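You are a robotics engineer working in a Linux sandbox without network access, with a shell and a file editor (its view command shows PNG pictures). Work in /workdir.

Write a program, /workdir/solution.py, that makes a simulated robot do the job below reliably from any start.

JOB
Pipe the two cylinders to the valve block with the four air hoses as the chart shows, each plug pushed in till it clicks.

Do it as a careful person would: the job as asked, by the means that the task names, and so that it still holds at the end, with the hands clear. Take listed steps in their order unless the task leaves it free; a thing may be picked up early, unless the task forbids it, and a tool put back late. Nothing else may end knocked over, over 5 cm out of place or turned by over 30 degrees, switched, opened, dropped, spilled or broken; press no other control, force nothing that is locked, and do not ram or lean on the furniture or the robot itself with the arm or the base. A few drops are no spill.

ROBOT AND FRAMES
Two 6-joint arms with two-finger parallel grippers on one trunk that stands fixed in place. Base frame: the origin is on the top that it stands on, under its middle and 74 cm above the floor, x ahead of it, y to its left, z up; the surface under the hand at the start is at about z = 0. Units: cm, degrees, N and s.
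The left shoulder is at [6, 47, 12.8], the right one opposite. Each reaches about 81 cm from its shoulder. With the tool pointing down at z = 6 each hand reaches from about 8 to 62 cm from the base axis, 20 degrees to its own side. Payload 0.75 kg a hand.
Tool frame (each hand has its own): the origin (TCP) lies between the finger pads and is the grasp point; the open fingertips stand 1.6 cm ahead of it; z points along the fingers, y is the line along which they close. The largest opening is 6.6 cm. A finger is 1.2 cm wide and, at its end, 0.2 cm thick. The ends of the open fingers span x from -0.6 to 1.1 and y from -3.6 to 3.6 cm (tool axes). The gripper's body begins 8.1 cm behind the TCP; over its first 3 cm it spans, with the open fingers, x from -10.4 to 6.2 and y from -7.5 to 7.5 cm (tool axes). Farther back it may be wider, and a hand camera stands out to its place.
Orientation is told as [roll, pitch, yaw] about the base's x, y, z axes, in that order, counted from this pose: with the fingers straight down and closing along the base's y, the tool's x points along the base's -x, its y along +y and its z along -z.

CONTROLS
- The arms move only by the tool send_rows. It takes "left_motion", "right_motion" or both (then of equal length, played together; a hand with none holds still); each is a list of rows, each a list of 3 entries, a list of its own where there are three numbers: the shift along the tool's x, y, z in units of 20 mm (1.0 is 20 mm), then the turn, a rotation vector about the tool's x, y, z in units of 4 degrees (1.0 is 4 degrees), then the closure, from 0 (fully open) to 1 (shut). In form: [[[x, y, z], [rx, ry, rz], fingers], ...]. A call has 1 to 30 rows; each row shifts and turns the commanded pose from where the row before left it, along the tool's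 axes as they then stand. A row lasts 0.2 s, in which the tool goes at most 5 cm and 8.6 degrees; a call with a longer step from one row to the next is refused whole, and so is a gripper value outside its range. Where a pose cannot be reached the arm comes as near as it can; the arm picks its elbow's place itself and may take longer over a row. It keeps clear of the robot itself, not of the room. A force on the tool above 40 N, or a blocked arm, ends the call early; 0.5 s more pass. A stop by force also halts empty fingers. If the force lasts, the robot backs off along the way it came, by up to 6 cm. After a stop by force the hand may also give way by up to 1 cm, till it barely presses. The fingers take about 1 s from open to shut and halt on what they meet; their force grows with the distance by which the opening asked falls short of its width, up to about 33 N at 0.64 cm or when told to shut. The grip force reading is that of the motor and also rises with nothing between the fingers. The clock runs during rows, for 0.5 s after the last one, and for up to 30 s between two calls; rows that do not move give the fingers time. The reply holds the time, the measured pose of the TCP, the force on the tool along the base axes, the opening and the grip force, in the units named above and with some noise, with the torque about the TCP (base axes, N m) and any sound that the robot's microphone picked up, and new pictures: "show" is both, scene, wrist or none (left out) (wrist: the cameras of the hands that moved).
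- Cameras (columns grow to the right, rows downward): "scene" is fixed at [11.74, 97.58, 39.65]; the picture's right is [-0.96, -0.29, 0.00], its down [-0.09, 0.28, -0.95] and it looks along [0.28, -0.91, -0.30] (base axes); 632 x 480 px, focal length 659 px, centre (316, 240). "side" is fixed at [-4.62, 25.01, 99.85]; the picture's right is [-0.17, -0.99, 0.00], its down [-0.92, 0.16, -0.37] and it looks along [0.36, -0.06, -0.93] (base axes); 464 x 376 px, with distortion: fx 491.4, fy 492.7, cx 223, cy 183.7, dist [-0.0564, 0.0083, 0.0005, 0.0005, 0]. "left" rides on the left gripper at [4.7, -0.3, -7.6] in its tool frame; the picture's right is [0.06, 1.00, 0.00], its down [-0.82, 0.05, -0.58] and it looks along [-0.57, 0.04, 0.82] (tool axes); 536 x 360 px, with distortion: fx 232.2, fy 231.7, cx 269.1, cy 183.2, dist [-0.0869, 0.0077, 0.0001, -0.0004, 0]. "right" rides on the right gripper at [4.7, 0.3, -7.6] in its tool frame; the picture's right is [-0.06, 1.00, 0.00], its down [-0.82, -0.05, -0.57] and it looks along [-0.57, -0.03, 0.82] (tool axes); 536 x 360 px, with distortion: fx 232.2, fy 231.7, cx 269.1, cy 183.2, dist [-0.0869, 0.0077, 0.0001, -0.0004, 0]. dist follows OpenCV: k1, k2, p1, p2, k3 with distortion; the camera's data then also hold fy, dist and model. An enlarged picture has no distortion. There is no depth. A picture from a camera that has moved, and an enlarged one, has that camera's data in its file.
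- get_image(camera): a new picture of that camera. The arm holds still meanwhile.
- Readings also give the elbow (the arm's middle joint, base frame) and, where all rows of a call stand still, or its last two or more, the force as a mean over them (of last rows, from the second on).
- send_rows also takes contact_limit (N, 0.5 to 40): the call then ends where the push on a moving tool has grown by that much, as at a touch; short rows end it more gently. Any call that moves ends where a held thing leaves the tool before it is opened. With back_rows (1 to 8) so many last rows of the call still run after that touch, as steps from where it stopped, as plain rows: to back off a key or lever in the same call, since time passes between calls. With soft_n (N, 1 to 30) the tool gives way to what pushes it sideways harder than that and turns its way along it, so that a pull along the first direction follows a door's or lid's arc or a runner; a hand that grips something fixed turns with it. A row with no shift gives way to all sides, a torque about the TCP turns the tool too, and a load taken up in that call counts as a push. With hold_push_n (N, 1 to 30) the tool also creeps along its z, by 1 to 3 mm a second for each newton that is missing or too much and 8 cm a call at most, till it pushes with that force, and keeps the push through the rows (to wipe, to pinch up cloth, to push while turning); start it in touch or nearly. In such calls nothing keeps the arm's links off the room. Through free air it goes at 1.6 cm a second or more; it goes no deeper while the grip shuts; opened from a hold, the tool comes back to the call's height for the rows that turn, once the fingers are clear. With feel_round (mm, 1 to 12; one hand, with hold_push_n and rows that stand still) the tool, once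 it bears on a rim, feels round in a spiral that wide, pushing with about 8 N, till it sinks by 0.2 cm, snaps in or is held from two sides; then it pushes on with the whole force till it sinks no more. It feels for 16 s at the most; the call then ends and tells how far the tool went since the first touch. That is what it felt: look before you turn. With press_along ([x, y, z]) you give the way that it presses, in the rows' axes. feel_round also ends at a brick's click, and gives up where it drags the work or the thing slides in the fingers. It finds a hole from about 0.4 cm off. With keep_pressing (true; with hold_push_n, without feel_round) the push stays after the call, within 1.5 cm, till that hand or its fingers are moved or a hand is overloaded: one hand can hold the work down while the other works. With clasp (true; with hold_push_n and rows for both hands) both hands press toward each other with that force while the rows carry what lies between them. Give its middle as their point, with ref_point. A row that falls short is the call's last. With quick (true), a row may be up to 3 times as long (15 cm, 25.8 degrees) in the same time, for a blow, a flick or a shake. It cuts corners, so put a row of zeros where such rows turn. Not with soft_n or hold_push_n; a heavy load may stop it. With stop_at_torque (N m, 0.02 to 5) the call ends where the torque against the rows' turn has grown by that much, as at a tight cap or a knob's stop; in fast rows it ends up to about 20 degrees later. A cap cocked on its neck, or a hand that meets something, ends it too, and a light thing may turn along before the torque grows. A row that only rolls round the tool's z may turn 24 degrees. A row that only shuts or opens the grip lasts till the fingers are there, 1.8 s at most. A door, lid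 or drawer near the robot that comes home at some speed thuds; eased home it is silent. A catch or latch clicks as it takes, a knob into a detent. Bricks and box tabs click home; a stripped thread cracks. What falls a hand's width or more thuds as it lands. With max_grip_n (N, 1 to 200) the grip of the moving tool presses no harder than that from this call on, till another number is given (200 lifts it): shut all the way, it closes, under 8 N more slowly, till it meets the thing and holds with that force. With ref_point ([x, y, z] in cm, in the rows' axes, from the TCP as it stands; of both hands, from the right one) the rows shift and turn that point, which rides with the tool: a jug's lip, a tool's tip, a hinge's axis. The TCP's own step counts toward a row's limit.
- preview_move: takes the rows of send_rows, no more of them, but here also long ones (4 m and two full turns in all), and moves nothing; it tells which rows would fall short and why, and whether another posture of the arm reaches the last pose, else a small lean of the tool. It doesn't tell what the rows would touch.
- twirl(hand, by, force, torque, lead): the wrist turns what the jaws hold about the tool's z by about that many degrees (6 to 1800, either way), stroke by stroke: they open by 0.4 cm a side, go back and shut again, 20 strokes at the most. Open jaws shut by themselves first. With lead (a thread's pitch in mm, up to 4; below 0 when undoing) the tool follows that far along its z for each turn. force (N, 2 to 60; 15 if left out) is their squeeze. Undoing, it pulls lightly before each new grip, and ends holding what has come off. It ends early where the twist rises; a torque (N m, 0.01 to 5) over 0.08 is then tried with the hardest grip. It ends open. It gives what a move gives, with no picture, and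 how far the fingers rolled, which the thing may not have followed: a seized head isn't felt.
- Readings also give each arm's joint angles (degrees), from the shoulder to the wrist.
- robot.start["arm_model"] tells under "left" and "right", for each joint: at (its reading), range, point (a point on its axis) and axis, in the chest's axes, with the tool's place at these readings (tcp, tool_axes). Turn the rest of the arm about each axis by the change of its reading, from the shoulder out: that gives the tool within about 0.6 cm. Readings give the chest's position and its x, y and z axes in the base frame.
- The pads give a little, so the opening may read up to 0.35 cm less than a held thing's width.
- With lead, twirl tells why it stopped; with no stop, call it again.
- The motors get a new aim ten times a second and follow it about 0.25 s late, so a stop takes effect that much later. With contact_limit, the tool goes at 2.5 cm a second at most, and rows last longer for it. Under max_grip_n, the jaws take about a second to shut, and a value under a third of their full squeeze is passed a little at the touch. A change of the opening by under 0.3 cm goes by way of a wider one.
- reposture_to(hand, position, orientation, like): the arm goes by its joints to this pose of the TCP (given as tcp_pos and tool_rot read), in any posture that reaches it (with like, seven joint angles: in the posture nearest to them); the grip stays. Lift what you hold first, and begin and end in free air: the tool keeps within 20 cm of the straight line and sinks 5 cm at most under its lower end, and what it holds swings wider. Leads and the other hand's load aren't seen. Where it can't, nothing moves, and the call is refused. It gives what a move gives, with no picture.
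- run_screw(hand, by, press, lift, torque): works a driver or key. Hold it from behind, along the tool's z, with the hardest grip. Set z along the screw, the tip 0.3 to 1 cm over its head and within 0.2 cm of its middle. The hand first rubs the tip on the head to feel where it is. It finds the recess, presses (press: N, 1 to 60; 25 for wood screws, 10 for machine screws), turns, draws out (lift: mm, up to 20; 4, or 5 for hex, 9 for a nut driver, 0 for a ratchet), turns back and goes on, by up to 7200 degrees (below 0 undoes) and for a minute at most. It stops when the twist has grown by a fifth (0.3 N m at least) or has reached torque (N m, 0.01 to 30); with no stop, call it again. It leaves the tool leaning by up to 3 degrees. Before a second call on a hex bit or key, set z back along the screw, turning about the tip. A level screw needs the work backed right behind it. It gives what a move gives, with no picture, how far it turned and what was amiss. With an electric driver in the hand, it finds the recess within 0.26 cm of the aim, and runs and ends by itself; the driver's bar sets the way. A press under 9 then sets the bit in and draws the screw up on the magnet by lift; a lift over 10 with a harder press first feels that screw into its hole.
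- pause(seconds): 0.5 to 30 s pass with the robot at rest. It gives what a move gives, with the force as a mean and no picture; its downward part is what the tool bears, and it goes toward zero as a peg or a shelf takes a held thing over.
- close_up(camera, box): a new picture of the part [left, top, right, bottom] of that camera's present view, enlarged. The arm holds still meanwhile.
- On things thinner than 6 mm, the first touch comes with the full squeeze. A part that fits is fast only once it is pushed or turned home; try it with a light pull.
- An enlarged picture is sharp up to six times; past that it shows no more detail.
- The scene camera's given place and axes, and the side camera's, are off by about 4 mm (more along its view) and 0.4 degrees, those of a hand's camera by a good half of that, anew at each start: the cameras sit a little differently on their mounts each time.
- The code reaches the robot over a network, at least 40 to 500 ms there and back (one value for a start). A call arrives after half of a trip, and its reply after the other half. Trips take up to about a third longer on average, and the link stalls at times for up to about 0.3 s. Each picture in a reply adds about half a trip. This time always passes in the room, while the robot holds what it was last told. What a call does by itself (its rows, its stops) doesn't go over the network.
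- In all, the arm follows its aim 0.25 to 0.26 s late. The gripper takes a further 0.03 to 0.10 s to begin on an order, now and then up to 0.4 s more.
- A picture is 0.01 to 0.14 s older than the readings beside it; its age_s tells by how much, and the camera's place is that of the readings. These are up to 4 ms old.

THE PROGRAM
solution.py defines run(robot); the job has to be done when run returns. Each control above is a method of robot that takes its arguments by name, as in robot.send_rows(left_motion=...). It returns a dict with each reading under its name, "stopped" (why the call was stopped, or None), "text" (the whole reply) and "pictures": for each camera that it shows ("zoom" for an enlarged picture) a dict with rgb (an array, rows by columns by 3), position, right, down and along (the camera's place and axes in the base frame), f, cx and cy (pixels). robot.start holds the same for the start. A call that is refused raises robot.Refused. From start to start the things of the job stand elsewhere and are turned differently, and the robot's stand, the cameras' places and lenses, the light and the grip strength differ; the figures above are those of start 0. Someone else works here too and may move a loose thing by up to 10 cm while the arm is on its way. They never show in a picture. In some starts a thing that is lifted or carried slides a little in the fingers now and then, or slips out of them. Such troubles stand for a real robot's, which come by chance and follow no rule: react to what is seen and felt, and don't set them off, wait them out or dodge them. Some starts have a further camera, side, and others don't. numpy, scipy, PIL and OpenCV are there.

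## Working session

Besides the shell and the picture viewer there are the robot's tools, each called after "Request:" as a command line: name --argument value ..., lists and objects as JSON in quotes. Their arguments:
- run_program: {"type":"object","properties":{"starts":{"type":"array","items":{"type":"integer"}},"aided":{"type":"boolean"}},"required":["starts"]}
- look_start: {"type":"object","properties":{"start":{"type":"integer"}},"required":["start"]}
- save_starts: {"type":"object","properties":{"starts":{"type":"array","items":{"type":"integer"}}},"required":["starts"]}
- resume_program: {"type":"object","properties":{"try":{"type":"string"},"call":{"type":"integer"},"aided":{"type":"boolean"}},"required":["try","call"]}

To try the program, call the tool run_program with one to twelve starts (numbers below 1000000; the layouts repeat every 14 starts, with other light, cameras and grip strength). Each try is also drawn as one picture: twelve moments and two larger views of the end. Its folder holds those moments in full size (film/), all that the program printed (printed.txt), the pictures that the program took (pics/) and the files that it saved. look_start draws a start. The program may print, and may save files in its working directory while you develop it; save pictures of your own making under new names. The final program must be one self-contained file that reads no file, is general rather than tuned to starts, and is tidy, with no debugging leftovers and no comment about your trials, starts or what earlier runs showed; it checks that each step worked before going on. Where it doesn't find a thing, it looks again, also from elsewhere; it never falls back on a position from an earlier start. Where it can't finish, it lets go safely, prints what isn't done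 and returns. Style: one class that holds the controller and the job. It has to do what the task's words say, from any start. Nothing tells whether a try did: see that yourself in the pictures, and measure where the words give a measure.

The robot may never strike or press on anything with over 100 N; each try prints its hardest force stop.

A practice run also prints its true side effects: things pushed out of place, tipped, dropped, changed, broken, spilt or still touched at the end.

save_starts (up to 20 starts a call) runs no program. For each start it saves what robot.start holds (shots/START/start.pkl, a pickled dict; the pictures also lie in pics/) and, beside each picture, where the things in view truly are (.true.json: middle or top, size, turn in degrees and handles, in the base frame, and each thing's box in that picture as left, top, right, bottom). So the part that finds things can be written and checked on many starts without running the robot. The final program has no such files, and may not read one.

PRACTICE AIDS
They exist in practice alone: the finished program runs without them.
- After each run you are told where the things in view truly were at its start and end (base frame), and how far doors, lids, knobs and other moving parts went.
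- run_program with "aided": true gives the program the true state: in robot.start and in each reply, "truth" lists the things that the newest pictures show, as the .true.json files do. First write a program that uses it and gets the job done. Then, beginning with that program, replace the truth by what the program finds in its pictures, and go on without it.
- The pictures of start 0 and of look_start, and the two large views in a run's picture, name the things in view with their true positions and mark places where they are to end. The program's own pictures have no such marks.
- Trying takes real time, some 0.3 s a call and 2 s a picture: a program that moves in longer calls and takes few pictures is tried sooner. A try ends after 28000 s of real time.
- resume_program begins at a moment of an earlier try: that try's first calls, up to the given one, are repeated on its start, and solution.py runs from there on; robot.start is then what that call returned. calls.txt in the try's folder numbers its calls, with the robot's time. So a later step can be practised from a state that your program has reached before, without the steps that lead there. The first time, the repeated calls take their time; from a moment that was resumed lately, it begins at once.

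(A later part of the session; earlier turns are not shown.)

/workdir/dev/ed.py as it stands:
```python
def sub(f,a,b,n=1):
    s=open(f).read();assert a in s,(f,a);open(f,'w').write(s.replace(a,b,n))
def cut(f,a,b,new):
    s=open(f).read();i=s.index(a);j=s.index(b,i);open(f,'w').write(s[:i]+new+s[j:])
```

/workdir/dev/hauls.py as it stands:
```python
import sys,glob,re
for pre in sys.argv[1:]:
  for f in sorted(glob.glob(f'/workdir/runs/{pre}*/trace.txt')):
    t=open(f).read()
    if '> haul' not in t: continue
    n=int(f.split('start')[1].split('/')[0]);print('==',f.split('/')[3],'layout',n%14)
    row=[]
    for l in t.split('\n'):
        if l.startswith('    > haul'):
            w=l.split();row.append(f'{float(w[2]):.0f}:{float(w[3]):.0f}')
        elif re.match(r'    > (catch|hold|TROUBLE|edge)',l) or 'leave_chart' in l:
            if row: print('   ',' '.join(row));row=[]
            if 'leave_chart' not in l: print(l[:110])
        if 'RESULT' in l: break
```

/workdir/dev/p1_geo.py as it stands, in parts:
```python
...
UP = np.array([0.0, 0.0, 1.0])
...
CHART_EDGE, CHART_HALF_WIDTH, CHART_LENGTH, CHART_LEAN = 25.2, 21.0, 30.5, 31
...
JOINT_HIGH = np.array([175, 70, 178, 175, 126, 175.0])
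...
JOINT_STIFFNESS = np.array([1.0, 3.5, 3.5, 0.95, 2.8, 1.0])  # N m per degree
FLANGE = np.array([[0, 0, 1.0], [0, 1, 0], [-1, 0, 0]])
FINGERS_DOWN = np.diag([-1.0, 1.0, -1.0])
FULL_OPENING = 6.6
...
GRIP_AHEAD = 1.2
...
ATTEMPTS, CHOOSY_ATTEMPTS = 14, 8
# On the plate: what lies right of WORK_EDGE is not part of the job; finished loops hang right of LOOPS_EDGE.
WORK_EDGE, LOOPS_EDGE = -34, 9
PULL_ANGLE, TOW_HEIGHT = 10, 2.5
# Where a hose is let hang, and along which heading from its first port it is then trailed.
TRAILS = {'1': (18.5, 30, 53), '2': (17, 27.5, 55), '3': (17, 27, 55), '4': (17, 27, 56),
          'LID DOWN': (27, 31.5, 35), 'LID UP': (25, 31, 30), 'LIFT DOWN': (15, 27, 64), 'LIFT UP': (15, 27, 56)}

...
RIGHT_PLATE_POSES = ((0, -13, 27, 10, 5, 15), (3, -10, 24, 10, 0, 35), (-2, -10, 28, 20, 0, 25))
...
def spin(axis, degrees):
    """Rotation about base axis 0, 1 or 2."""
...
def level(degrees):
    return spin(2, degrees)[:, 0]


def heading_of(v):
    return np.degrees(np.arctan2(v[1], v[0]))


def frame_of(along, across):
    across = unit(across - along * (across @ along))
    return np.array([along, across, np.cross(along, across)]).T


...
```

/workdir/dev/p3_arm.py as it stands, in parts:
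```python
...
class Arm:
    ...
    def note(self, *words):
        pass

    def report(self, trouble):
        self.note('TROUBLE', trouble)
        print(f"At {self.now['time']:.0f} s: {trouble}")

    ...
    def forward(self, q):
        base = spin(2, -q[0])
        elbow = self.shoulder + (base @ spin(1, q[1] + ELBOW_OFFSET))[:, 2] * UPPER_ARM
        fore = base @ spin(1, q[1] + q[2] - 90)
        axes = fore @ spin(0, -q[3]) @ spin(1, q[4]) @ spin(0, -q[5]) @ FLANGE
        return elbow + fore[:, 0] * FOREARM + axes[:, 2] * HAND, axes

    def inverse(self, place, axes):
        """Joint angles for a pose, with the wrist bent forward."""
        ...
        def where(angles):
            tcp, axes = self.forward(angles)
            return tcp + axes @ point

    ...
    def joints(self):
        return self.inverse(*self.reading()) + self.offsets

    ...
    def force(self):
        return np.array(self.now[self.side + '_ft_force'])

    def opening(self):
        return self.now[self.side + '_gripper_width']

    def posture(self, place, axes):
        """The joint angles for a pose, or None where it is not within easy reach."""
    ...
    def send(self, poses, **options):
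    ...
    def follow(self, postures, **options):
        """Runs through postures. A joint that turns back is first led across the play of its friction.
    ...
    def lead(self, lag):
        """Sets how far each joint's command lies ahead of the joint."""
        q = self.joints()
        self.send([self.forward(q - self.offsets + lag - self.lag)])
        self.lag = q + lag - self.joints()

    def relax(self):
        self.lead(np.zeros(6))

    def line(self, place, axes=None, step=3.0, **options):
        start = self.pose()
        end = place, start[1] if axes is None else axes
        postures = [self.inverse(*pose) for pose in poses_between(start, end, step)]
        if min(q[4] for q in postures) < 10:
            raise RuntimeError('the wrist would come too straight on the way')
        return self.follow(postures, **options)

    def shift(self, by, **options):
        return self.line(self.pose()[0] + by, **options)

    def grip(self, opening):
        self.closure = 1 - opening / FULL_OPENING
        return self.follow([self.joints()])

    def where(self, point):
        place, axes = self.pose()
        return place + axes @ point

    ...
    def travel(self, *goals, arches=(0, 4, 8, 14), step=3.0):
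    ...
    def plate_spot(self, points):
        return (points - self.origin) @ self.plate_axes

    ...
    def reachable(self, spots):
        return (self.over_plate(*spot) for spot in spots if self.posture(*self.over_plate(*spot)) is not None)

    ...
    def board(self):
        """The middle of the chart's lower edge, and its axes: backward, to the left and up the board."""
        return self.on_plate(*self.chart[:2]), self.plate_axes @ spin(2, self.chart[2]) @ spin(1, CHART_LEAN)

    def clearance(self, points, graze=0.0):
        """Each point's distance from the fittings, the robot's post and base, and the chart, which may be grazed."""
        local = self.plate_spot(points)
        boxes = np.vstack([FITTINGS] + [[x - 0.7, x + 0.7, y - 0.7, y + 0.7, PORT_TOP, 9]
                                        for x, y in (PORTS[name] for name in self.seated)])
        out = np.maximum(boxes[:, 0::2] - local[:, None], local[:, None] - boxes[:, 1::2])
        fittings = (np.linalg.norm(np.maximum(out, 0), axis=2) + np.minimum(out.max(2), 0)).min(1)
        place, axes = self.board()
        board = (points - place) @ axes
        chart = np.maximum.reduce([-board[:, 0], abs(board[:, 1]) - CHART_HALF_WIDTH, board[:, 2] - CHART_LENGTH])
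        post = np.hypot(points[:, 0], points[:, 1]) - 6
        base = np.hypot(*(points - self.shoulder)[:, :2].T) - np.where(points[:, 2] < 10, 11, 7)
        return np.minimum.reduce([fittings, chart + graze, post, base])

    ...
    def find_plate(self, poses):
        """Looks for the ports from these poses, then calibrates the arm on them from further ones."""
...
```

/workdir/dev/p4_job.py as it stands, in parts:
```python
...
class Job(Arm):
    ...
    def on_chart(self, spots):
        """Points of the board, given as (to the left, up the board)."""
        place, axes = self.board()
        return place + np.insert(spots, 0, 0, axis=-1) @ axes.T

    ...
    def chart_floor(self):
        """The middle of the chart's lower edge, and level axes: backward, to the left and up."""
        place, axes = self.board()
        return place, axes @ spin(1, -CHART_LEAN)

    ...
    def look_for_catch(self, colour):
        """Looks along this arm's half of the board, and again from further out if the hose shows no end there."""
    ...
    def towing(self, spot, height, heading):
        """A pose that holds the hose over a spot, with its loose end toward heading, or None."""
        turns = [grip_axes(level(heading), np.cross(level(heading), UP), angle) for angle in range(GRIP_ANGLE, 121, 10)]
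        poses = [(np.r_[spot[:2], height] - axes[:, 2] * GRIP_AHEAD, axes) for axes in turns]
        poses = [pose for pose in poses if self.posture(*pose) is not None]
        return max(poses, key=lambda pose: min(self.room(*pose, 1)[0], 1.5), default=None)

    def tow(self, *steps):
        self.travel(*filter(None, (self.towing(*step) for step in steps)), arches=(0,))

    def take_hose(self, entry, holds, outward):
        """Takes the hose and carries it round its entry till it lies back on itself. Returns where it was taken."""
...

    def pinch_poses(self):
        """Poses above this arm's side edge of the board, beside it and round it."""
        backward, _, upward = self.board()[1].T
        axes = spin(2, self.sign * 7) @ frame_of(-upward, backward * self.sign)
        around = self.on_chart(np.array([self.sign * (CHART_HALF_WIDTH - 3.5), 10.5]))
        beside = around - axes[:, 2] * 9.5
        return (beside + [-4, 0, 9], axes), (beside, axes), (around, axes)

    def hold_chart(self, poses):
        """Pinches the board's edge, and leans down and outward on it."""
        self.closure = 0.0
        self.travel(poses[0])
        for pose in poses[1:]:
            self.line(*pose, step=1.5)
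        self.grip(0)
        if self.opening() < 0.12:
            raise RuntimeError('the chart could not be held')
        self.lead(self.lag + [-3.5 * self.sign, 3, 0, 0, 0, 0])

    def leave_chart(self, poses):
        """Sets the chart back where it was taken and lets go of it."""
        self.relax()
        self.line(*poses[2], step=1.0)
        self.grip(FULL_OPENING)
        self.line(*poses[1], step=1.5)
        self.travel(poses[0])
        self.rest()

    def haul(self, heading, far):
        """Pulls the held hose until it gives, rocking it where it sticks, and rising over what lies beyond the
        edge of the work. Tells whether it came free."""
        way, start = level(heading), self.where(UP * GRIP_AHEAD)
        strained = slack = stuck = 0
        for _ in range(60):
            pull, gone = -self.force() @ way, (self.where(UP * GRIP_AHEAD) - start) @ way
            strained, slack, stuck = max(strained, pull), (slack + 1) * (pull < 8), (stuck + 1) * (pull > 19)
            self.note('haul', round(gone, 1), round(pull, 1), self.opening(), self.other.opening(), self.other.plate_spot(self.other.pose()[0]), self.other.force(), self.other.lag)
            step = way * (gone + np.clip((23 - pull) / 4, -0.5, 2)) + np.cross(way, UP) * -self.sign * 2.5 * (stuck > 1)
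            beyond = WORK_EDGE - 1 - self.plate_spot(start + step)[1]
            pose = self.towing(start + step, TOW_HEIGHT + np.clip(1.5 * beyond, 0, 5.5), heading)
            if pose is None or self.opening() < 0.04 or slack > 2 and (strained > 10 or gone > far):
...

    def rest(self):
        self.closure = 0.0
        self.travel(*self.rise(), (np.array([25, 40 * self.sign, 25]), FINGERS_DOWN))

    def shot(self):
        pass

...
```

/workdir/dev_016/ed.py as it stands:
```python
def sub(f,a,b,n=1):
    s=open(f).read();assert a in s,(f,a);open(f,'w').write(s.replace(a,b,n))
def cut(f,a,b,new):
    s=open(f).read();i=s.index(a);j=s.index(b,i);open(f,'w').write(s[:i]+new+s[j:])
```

```bash
cd /workdir/runs; ls 044_start108; grep -B6 -m4 "F .*stopped" 044_start108/trace.txt | cut -c1-190 | tail -60; cat 043_start108/printed.txt 2>/dev/null | cut -c1-200 | head -30
```

```text
calls.txt
film.png
printed.txt
solution.py
At 128 s: stopped in row 3 (right hand): the arm was blocked; the commanded pose is now the measured one
At 544 s: stopped in row 19 (left hand): the force on the tool passed its limit at 43 N (the readings are from after the stop); the commanded pose is now the measured one
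At 594 s: no red plug was found within reach
At 634 s: stopped in row 20 (left hand): the force on the tool passed its limit at 40 N (the readings are from after the stop); the commanded pose is now the measured one
At 683 s: no red plug was found within reach
At 708 s: stopped in row 18 (left hand): the force on the tool passed its limit at 40 N (the readings are from after the stop); the commanded pose is now the measured one
At 758 s: no red plug was found within reach
At 772 s: stopped in row 18 (left hand): the force on the tool passed its limit at 41 N (the readings are from after the stop); the commanded pose is now the measured one
At 812 s: stopped in row 20 (left hand): the force on the tool passed its limit at 44 N (the readings are from after the stop); the commanded pose is now the measured one
At 863 s: no red plug was found within reach
At 914 s: no red plug was found within reach
At 955 s: stopped in row 20 (left hand): the force on the tool passed its limit at 45 N (the readings are from after the stop); the commanded pose is now the measured one
At 970 s: stopped in row 18 (left hand): the force on the tool passed its limit at 40 N (the readings are from after the stop); the commanded pose is now the measured one
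At 1031 s: no red plug was found within reach
At 1073 s: stopped in row 20 (left hand): the force on the tool passed its limit at 40 N (the readings are from after the stop); the commanded pose is now the measured one
At 1162 s: stopped in row 17 (left hand): the force on the tool passed its limit at 45 N (the readings are from after the stop); the commanded pose is now the measured one
At 1177 s: stopped in row 15 (left hand): the force on the tool passed its limit at 43 N (the readings are from after the stop); the commanded pose is now the measured one
At 1210 s: stopped in row 18 (left hand): the force on the tool passed its limit at 54 N (the readings are from after the stop); the commanded pose is now the measured one
At 1256 s: no red plug was found within reach
At 1291 s: stopped in row 18 (left hand): the force on the tool passed its limit at 56 N (the readings are from after the stop); the commanded pose is now the measured one
At 1320 s: stopped in row 15 (left hand): the force on the tool passed its limit at 46 N (the readings are from after the stop); the commanded pose is now the measured one
At 1354 s: stopped in row 18 (left hand): the force on the tool passed its limit at 48 N (the readings are from after the stop); the commanded pose is now the measured one
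At 1392 s: stopped in row 18 (left hand): the force on the tool passed its limit at 47 N (the readings are from after the stop); the commanded pose is now the measured one
At 1445 s: no red plug was found within reach
At 1459 s: stopped in row 16 (left hand): the force on the tool passed its limit at 49 N (the readings are from after the stop); the commanded pose is now the measured one
At 1472 s: stopped in row 17 (left hand): the force on the tool passed its limit at 44 N (the readings are from after the stop); the commanded pose is now the measured one
At 1489 s: stopped in row 17 (left hand): the force on the tool passed its limit at 43 N (the readings are from after the stop); the commanded pose is now the measured one
At 1522 s: stopped in row 18 (left hand): the force on the tool passed its limit at 57 N (the readings are from after the stop); the commanded pose is now the measured one
At 1568 s: no red plug was found within reach
At 1678 s: the chart could not be heldgrep: 044_start108/trace.txt: No such file or directory
```

```bash
cd /workdir/runs; head -3 044_start108/calls.txt | cut -c1-300; grep -n -i "stopped\|limit" 043_start108/calls.txt | cut -c1-260 | head -8; cat 044_start108/printed.txt | cut -c1-200 | head -30
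```

```text
1 3.4 s send_rows
2 5.7 s send_rows
3 5.8 s get_image
time: 124.3
left_tcp_pos: [41.03, 64.01, 2.61]
left_tool_rot: [-5.4, 27.2, -83.5]
left_ft_force: [-0.9, -0.5, -0.1]
left_wrist_torque: [-0.05, -0.08, -0.02]
left_gripper_width: 0.16
left_gripper_force: 33.0
left_joint angles: [-12.2, 19.2, 0.0, 109.8, -32.8, 58.7, -75.2]
left_elbow: [20.99, 50.69, 39.31]
right_tcp_pos: [23.47, -36.55, 26.83]
right_tool_rot: [2.4, 0.4, 13.0]
right_ft_force: [3.2, 1.8, 1.6]
right_wrist_torque: [0.16, -0.07, -0.03]
right_gripper_width: 6.61
right_gripper_force: 0.0
right_joint angles: [28.5, -29.0, 0.0, 109.7, 2.4, 99.2, 15.9]
right_elbow: [-1.87, -51.46, 41.98]
right joints allow a turn about the tool's z of: [150.0, -190.0]
chest position: [-0.01, 0.01, 12.8]
chest axes: [[1.0, 0.0, 0.0], [0.0, 1.0, 0.0], [0.0, 0.0, 1.0]]
stops so far: 2
```

View /workdir/runs/043_start108/film.png

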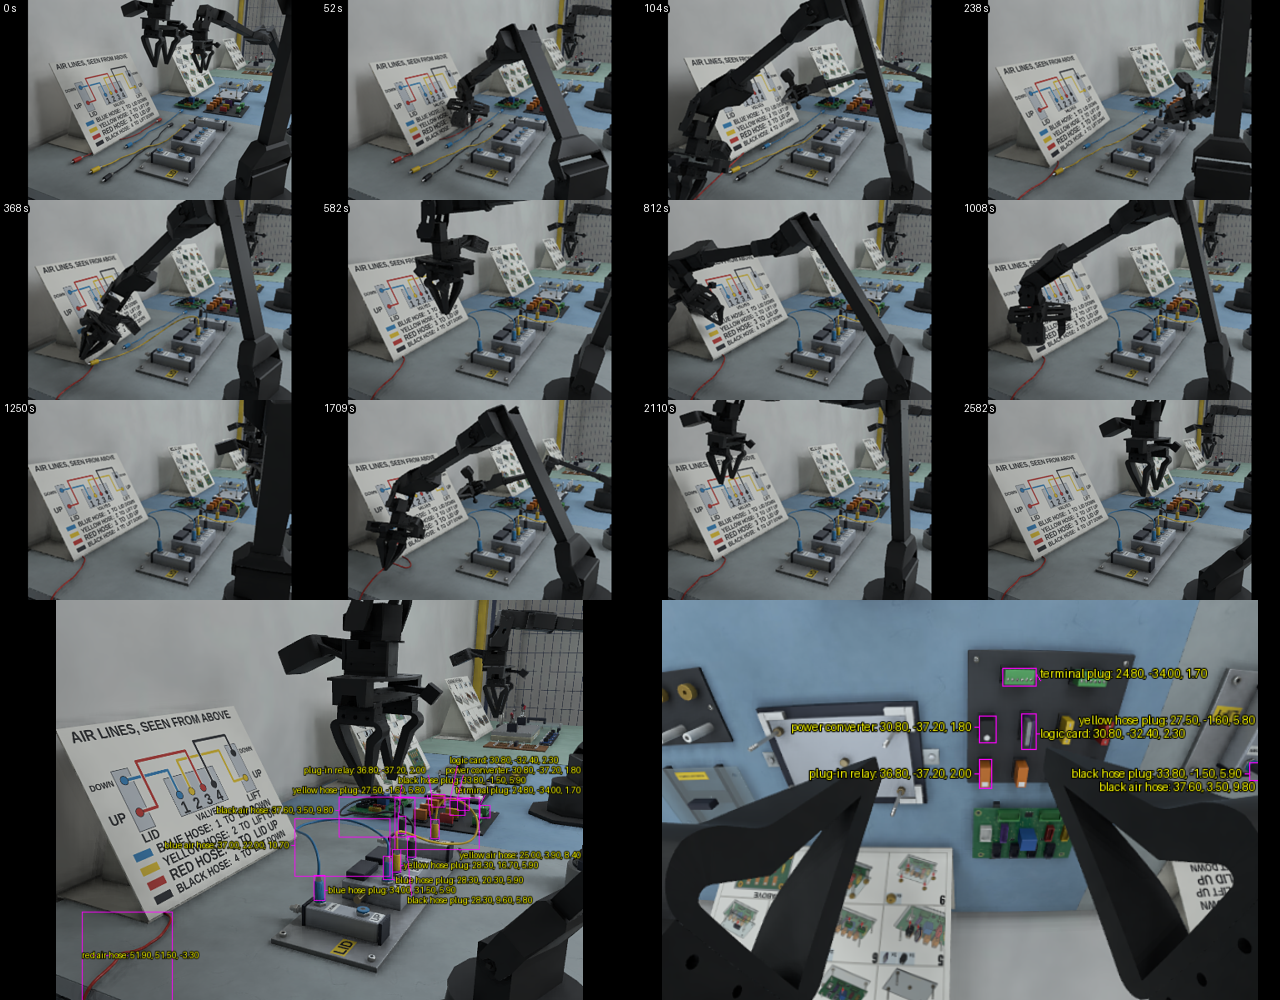

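```bash
cd /workdir/dev; cat > /tmp/e1.py <<'EOF'
from ed import *
J,A,G='p4_job.py','p3_arm.py','p1_geo.py'
cut(J,"    def pinch_poses(self):","    def rest(self):",'''    def pinch_poses(self):
        """Poses above this arm's side edge of the board, beside it and round it."""
        backward, _, upward = self.board()[1].T
        for depth, yaw in PINCHES:
            axes = spin(2, self.sign * yaw) @ frame_of(-upward, backward * self.sign)
            around = self.on_chart(np.array([self.sign * (CHART_HALF_WIDTH - depth), 10.5]))
            beside = around - axes[:, 2] * (depth + 6)
            poses = (beside + [-4, 0, 9], axes), (beside, axes), (around, axes)
            if all(self.posture(*pose) is not None for pose in poses):
                self.note('pinch', depth, yaw, self.posture(*poses[2]) - self.offsets)
                return poses
        raise RuntimeError('the edge of the chart is out of reach')

    def hold_chart(self, poses):
        self.closure = 0.0
        self.travel(poses[0])
        for pose in poses[1:]:
            self.line(*pose, step=1.5)
        self.grip(0)
        if self.opening() < 0.12:
            raise RuntimeError('the chart could not be held')

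    def brace_chart(self):
        """Leans down and outward on the held chart."""
        self.lead(self.lag + [-3.5 * self.sign, 3, 0, 0, 0, 0])

    def set_chart_back(self, poses):
        self.relax()
        self.line(*poses[2], step=1.0)

    def leave_chart(self, poses):
        try:
            self.set_chart_back(poses)
        except self.troubles as trouble:
            self.report(trouble)
        self.grip(FULL_OPENING)
        self.line(*poses[1], step=1.5)
        self.travel(poses[0])
        self.rest()

    def haul(self, heading, far):
        """Pulls the held hose until it gives, rocking it where it sticks, and rising over what lies beyond the
        edge of the work. Neither arm is led further than its base joint bears. Tells whether the hose came free."""
        way, start = level(heading), self.where(UP * GRIP_AHEAD)
        strained = slack = stuck = 0
        for _ in range(60):
            pull, gone = -self.force() @ way, (self.where(UP * GRIP_AHEAD) - start) @ way
            spare = min((23 - pull) / 4, (MOST_LAG - max(abs(self.lag[0]), abs(self.other.lag[0]) - 0.7)) * 0.7)
            strained, slack, stuck = max(strained, pull), (slack + 1) * (pull < 8), (stuck + 1) * (spare < 1)
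            self.note('haul', round(gone, 1), round(pull, 1), round(spare, 1), self.lag[0].round(1), self.other.lag[0].round(1), self.opening(), self.other.opening(), self.other.plate_spot(self.other.pose()[0]), self.other.force(), self.other.lag)
            step = way * (gone + np.clip(spare, -0.5, 2)) + np.cross(way, UP) * -self.sign * 2.5 * (stuck % 4 > 1)
            beyond = WORK_EDGE - 1 - self.plate_spot(start + step)[1]
            pose = self.towing(start + step, TOW_HEIGHT + np.clip(1.5 * beyond, 0, 5.5), heading)
            if pose is None or self.opening() < 0.04 or slack > 2 and (strained > 10 or gone > far):
                break
            self.follow([self.inverse(*pose)])
            self.shot()
        return slack > 0 and self.opening() > 0.04

    def work_loose(self, heading, far, poses):
        """Hauls in up to three goes. After each vain one the hose is given slack and the chart is set back."""
        for _ in range(3):
            start = self.pose()[0]
            try:
                self.other.brace_chart()
                if self.haul(heading, far):
                    return True
            except self.troubles as trouble:
                self.report(trouble)
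            self.relax()
            back, far = start - self.pose()[0], 16
            self.shift(back * 10 / max(np.linalg.norm(back), 10))
            self.other.set_chart_back(poses)
            if self.opening() < 0.04:
                break
        return False

    def draw_out(self, entry, holds):
        """A caught hose sticks fast along its length, but slides sideways when it is pulled back on itself.
        So this hand draws it off the board's corner while the other holds the chart, then lays it down in front.
        Tells whether it came free."""
        place, axes = self.chart_floor()
        ahead, out = heading_of(axes[:, 0]), axes[:, 1] * self.sign
        corner = place + out * CHART_HALF_WIDTH
        outward, inward = ahead + self.sign * (90 + PULL_ANGLE), ahead - self.sign * 95
        self.other.chart = self.chart
        poses = self.other.pinch_poses()
        spot = self.take_hose(entry, holds, outward)
        reach, left = np.linalg.norm(spot - entry), np.linalg.norm(corner - entry)
        self.shot()
        try:
            self.other.hold_chart(poses)
            self.shot()
            free = self.work_loose(outward, reach * 0.3 + left + 8, poses)
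            if free:
                clear = corner - axes[:, 0] * 14 + out * 10
                self.relax()
                self.tow((clear + out * 4, 25, ahead + 180 - self.sign * 55), (clear, 38, ahead + 180 - self.sign * 15))
                self.shot()
        finally:
            self.other.leave_chart(poses)
        if free:
            lane = corner - axes[:, 0] * 8
            ways = ([(lane + out * 5, 35, inward - self.sign * 100)],
                    [(lane - out * 6, 22, inward - self.sign * twist) for twist in (35, 100)],
                    [(lane + axes[:, 0] * 2 - out * far, 1.2, inward) for far in range(32, 0, -6)])
            self.tow(*(step for steps in ways for step in [step for step in steps if self.towing(*step)][:1]))
        else:
            self.tow((corner + out * 4 - axes[:, 0] * 8, 1.2, outward))
        return free

    def free_hose(self, colour):
        """Tells whether the hose lies free."""
        if not self.sightings:
            self.other.rest()
            self.find_plate(self.reachable(RIGHT_PLATE_POSES))
        free = False
        for _ in range(4):
            catch = self.look_for_catch(colour)
            if free or catch is None:
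                return True
            try:
                free = self.draw_out(*catch)
            except self.troubles as trouble:
                self.report(trouble)
                self.relax()
            self.grip(2)
            self.shift(UP * 8)
        return self.look_for_catch(colour) is None or free

''')
sub(A,'''        q = self.joints()
        self.send([self.forward(q - self.offsets + lag - self.lag)])''','''        q = self.joints()
        lag = np.minimum(lag, JOINT_HIGH - 0.3 + self.offsets - q)
        self.send([self.forward(q - self.offsets + lag - self.lag)])''')
sub(A,'''"""Each point's distance from the fittings, the robot's post and base, and the chart, which may be grazed."""''','''"""Each point's distance from the fittings, the wall, the robot itself, and the chart, which may be grazed."""''')
sub(A,"[fittings, chart + graze, post, base]","[fittings, chart + graze, WALL - local[:, 0], post, base]")
sub(G,'''# On the plate: what lies right of WORK_EDGE is not part of the job; finished loops hang right of LOOPS_EDGE.
WORK_EDGE, LOOPS_EDGE = -34, 9
PULL_ANGLE, TOW_HEIGHT = 10, 2.5
''','''# On the plate: what lies right of WORK_EDGE is not part of the job; finished loops hang right of LOOPS_EDGE.
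WORK_EDGE, LOOPS_EDGE, WALL = -34, 9, 42
PULL_ANGLE, TOW_HEIGHT = 10, 2.5
# Ways to pinch the chart's side edge: how deep, and at which yaw.
PINCHES = ((3.5, 7), (2, 7), (2, 10), (1.2, 13))
''')
sub(G,"FLANGE =","MOST_LAG = 8.1  # degrees by which a joint may trail its command\nFLANGE =")
EOF
cp -r /workdir/dev /workdir/dev_045; PYTHONPATH=. python /tmp/e1.py; python -c "
import p4_job"; grep -n "wall\|WALL" p*.py
```

```text
p1_geo.py:69:WORK_EDGE, LOOPS_EDGE, WALL = -34, 9, 42
p3_arm.py:252:        """Each point's distance from the fittings, the wall, the robot itself, and the chart, which may be grazed."""
p3_arm.py:263:        return np.minimum.reduce([fittings, chart + graze, WALL - local[:, 0], post, base])
```

```bash
cd /workdir/dev; cat > /tmp/e2.py <<'EOF'
from ed import *
J='p4_job.py'
sub(J,'''            self.follow([self.inverse(*pose)])
''','''            q = self.inverse(*pose)
            q[0] = np.clip(q[0], *(self.joints()[0] - self.lag[0] + np.array([-MOST_LAG, MOST_LAG])))
            self.follow([q])
''')
sub('hauls.py',"row.append(f'{float(w[2]):.0f}:{float(w[3]):.0f}')","row.append(f'{float(w[2]):.0f}:{float(w[3]):.0f}({abs(float(w[5])):.1f},{abs(float(w[6])):.1f})')")
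sub('hauls.py',"catch|hold|","catch|pinch|hold|")
EOF
PYTHONPATH=. python /tmp/e2.py; python -c "import exp_free"; cat ../solution.py
```

```text
import sys; sys.path.insert(0,'/workdir/dev')
from exp_free import *
def run(robot): F(robot).go()
```

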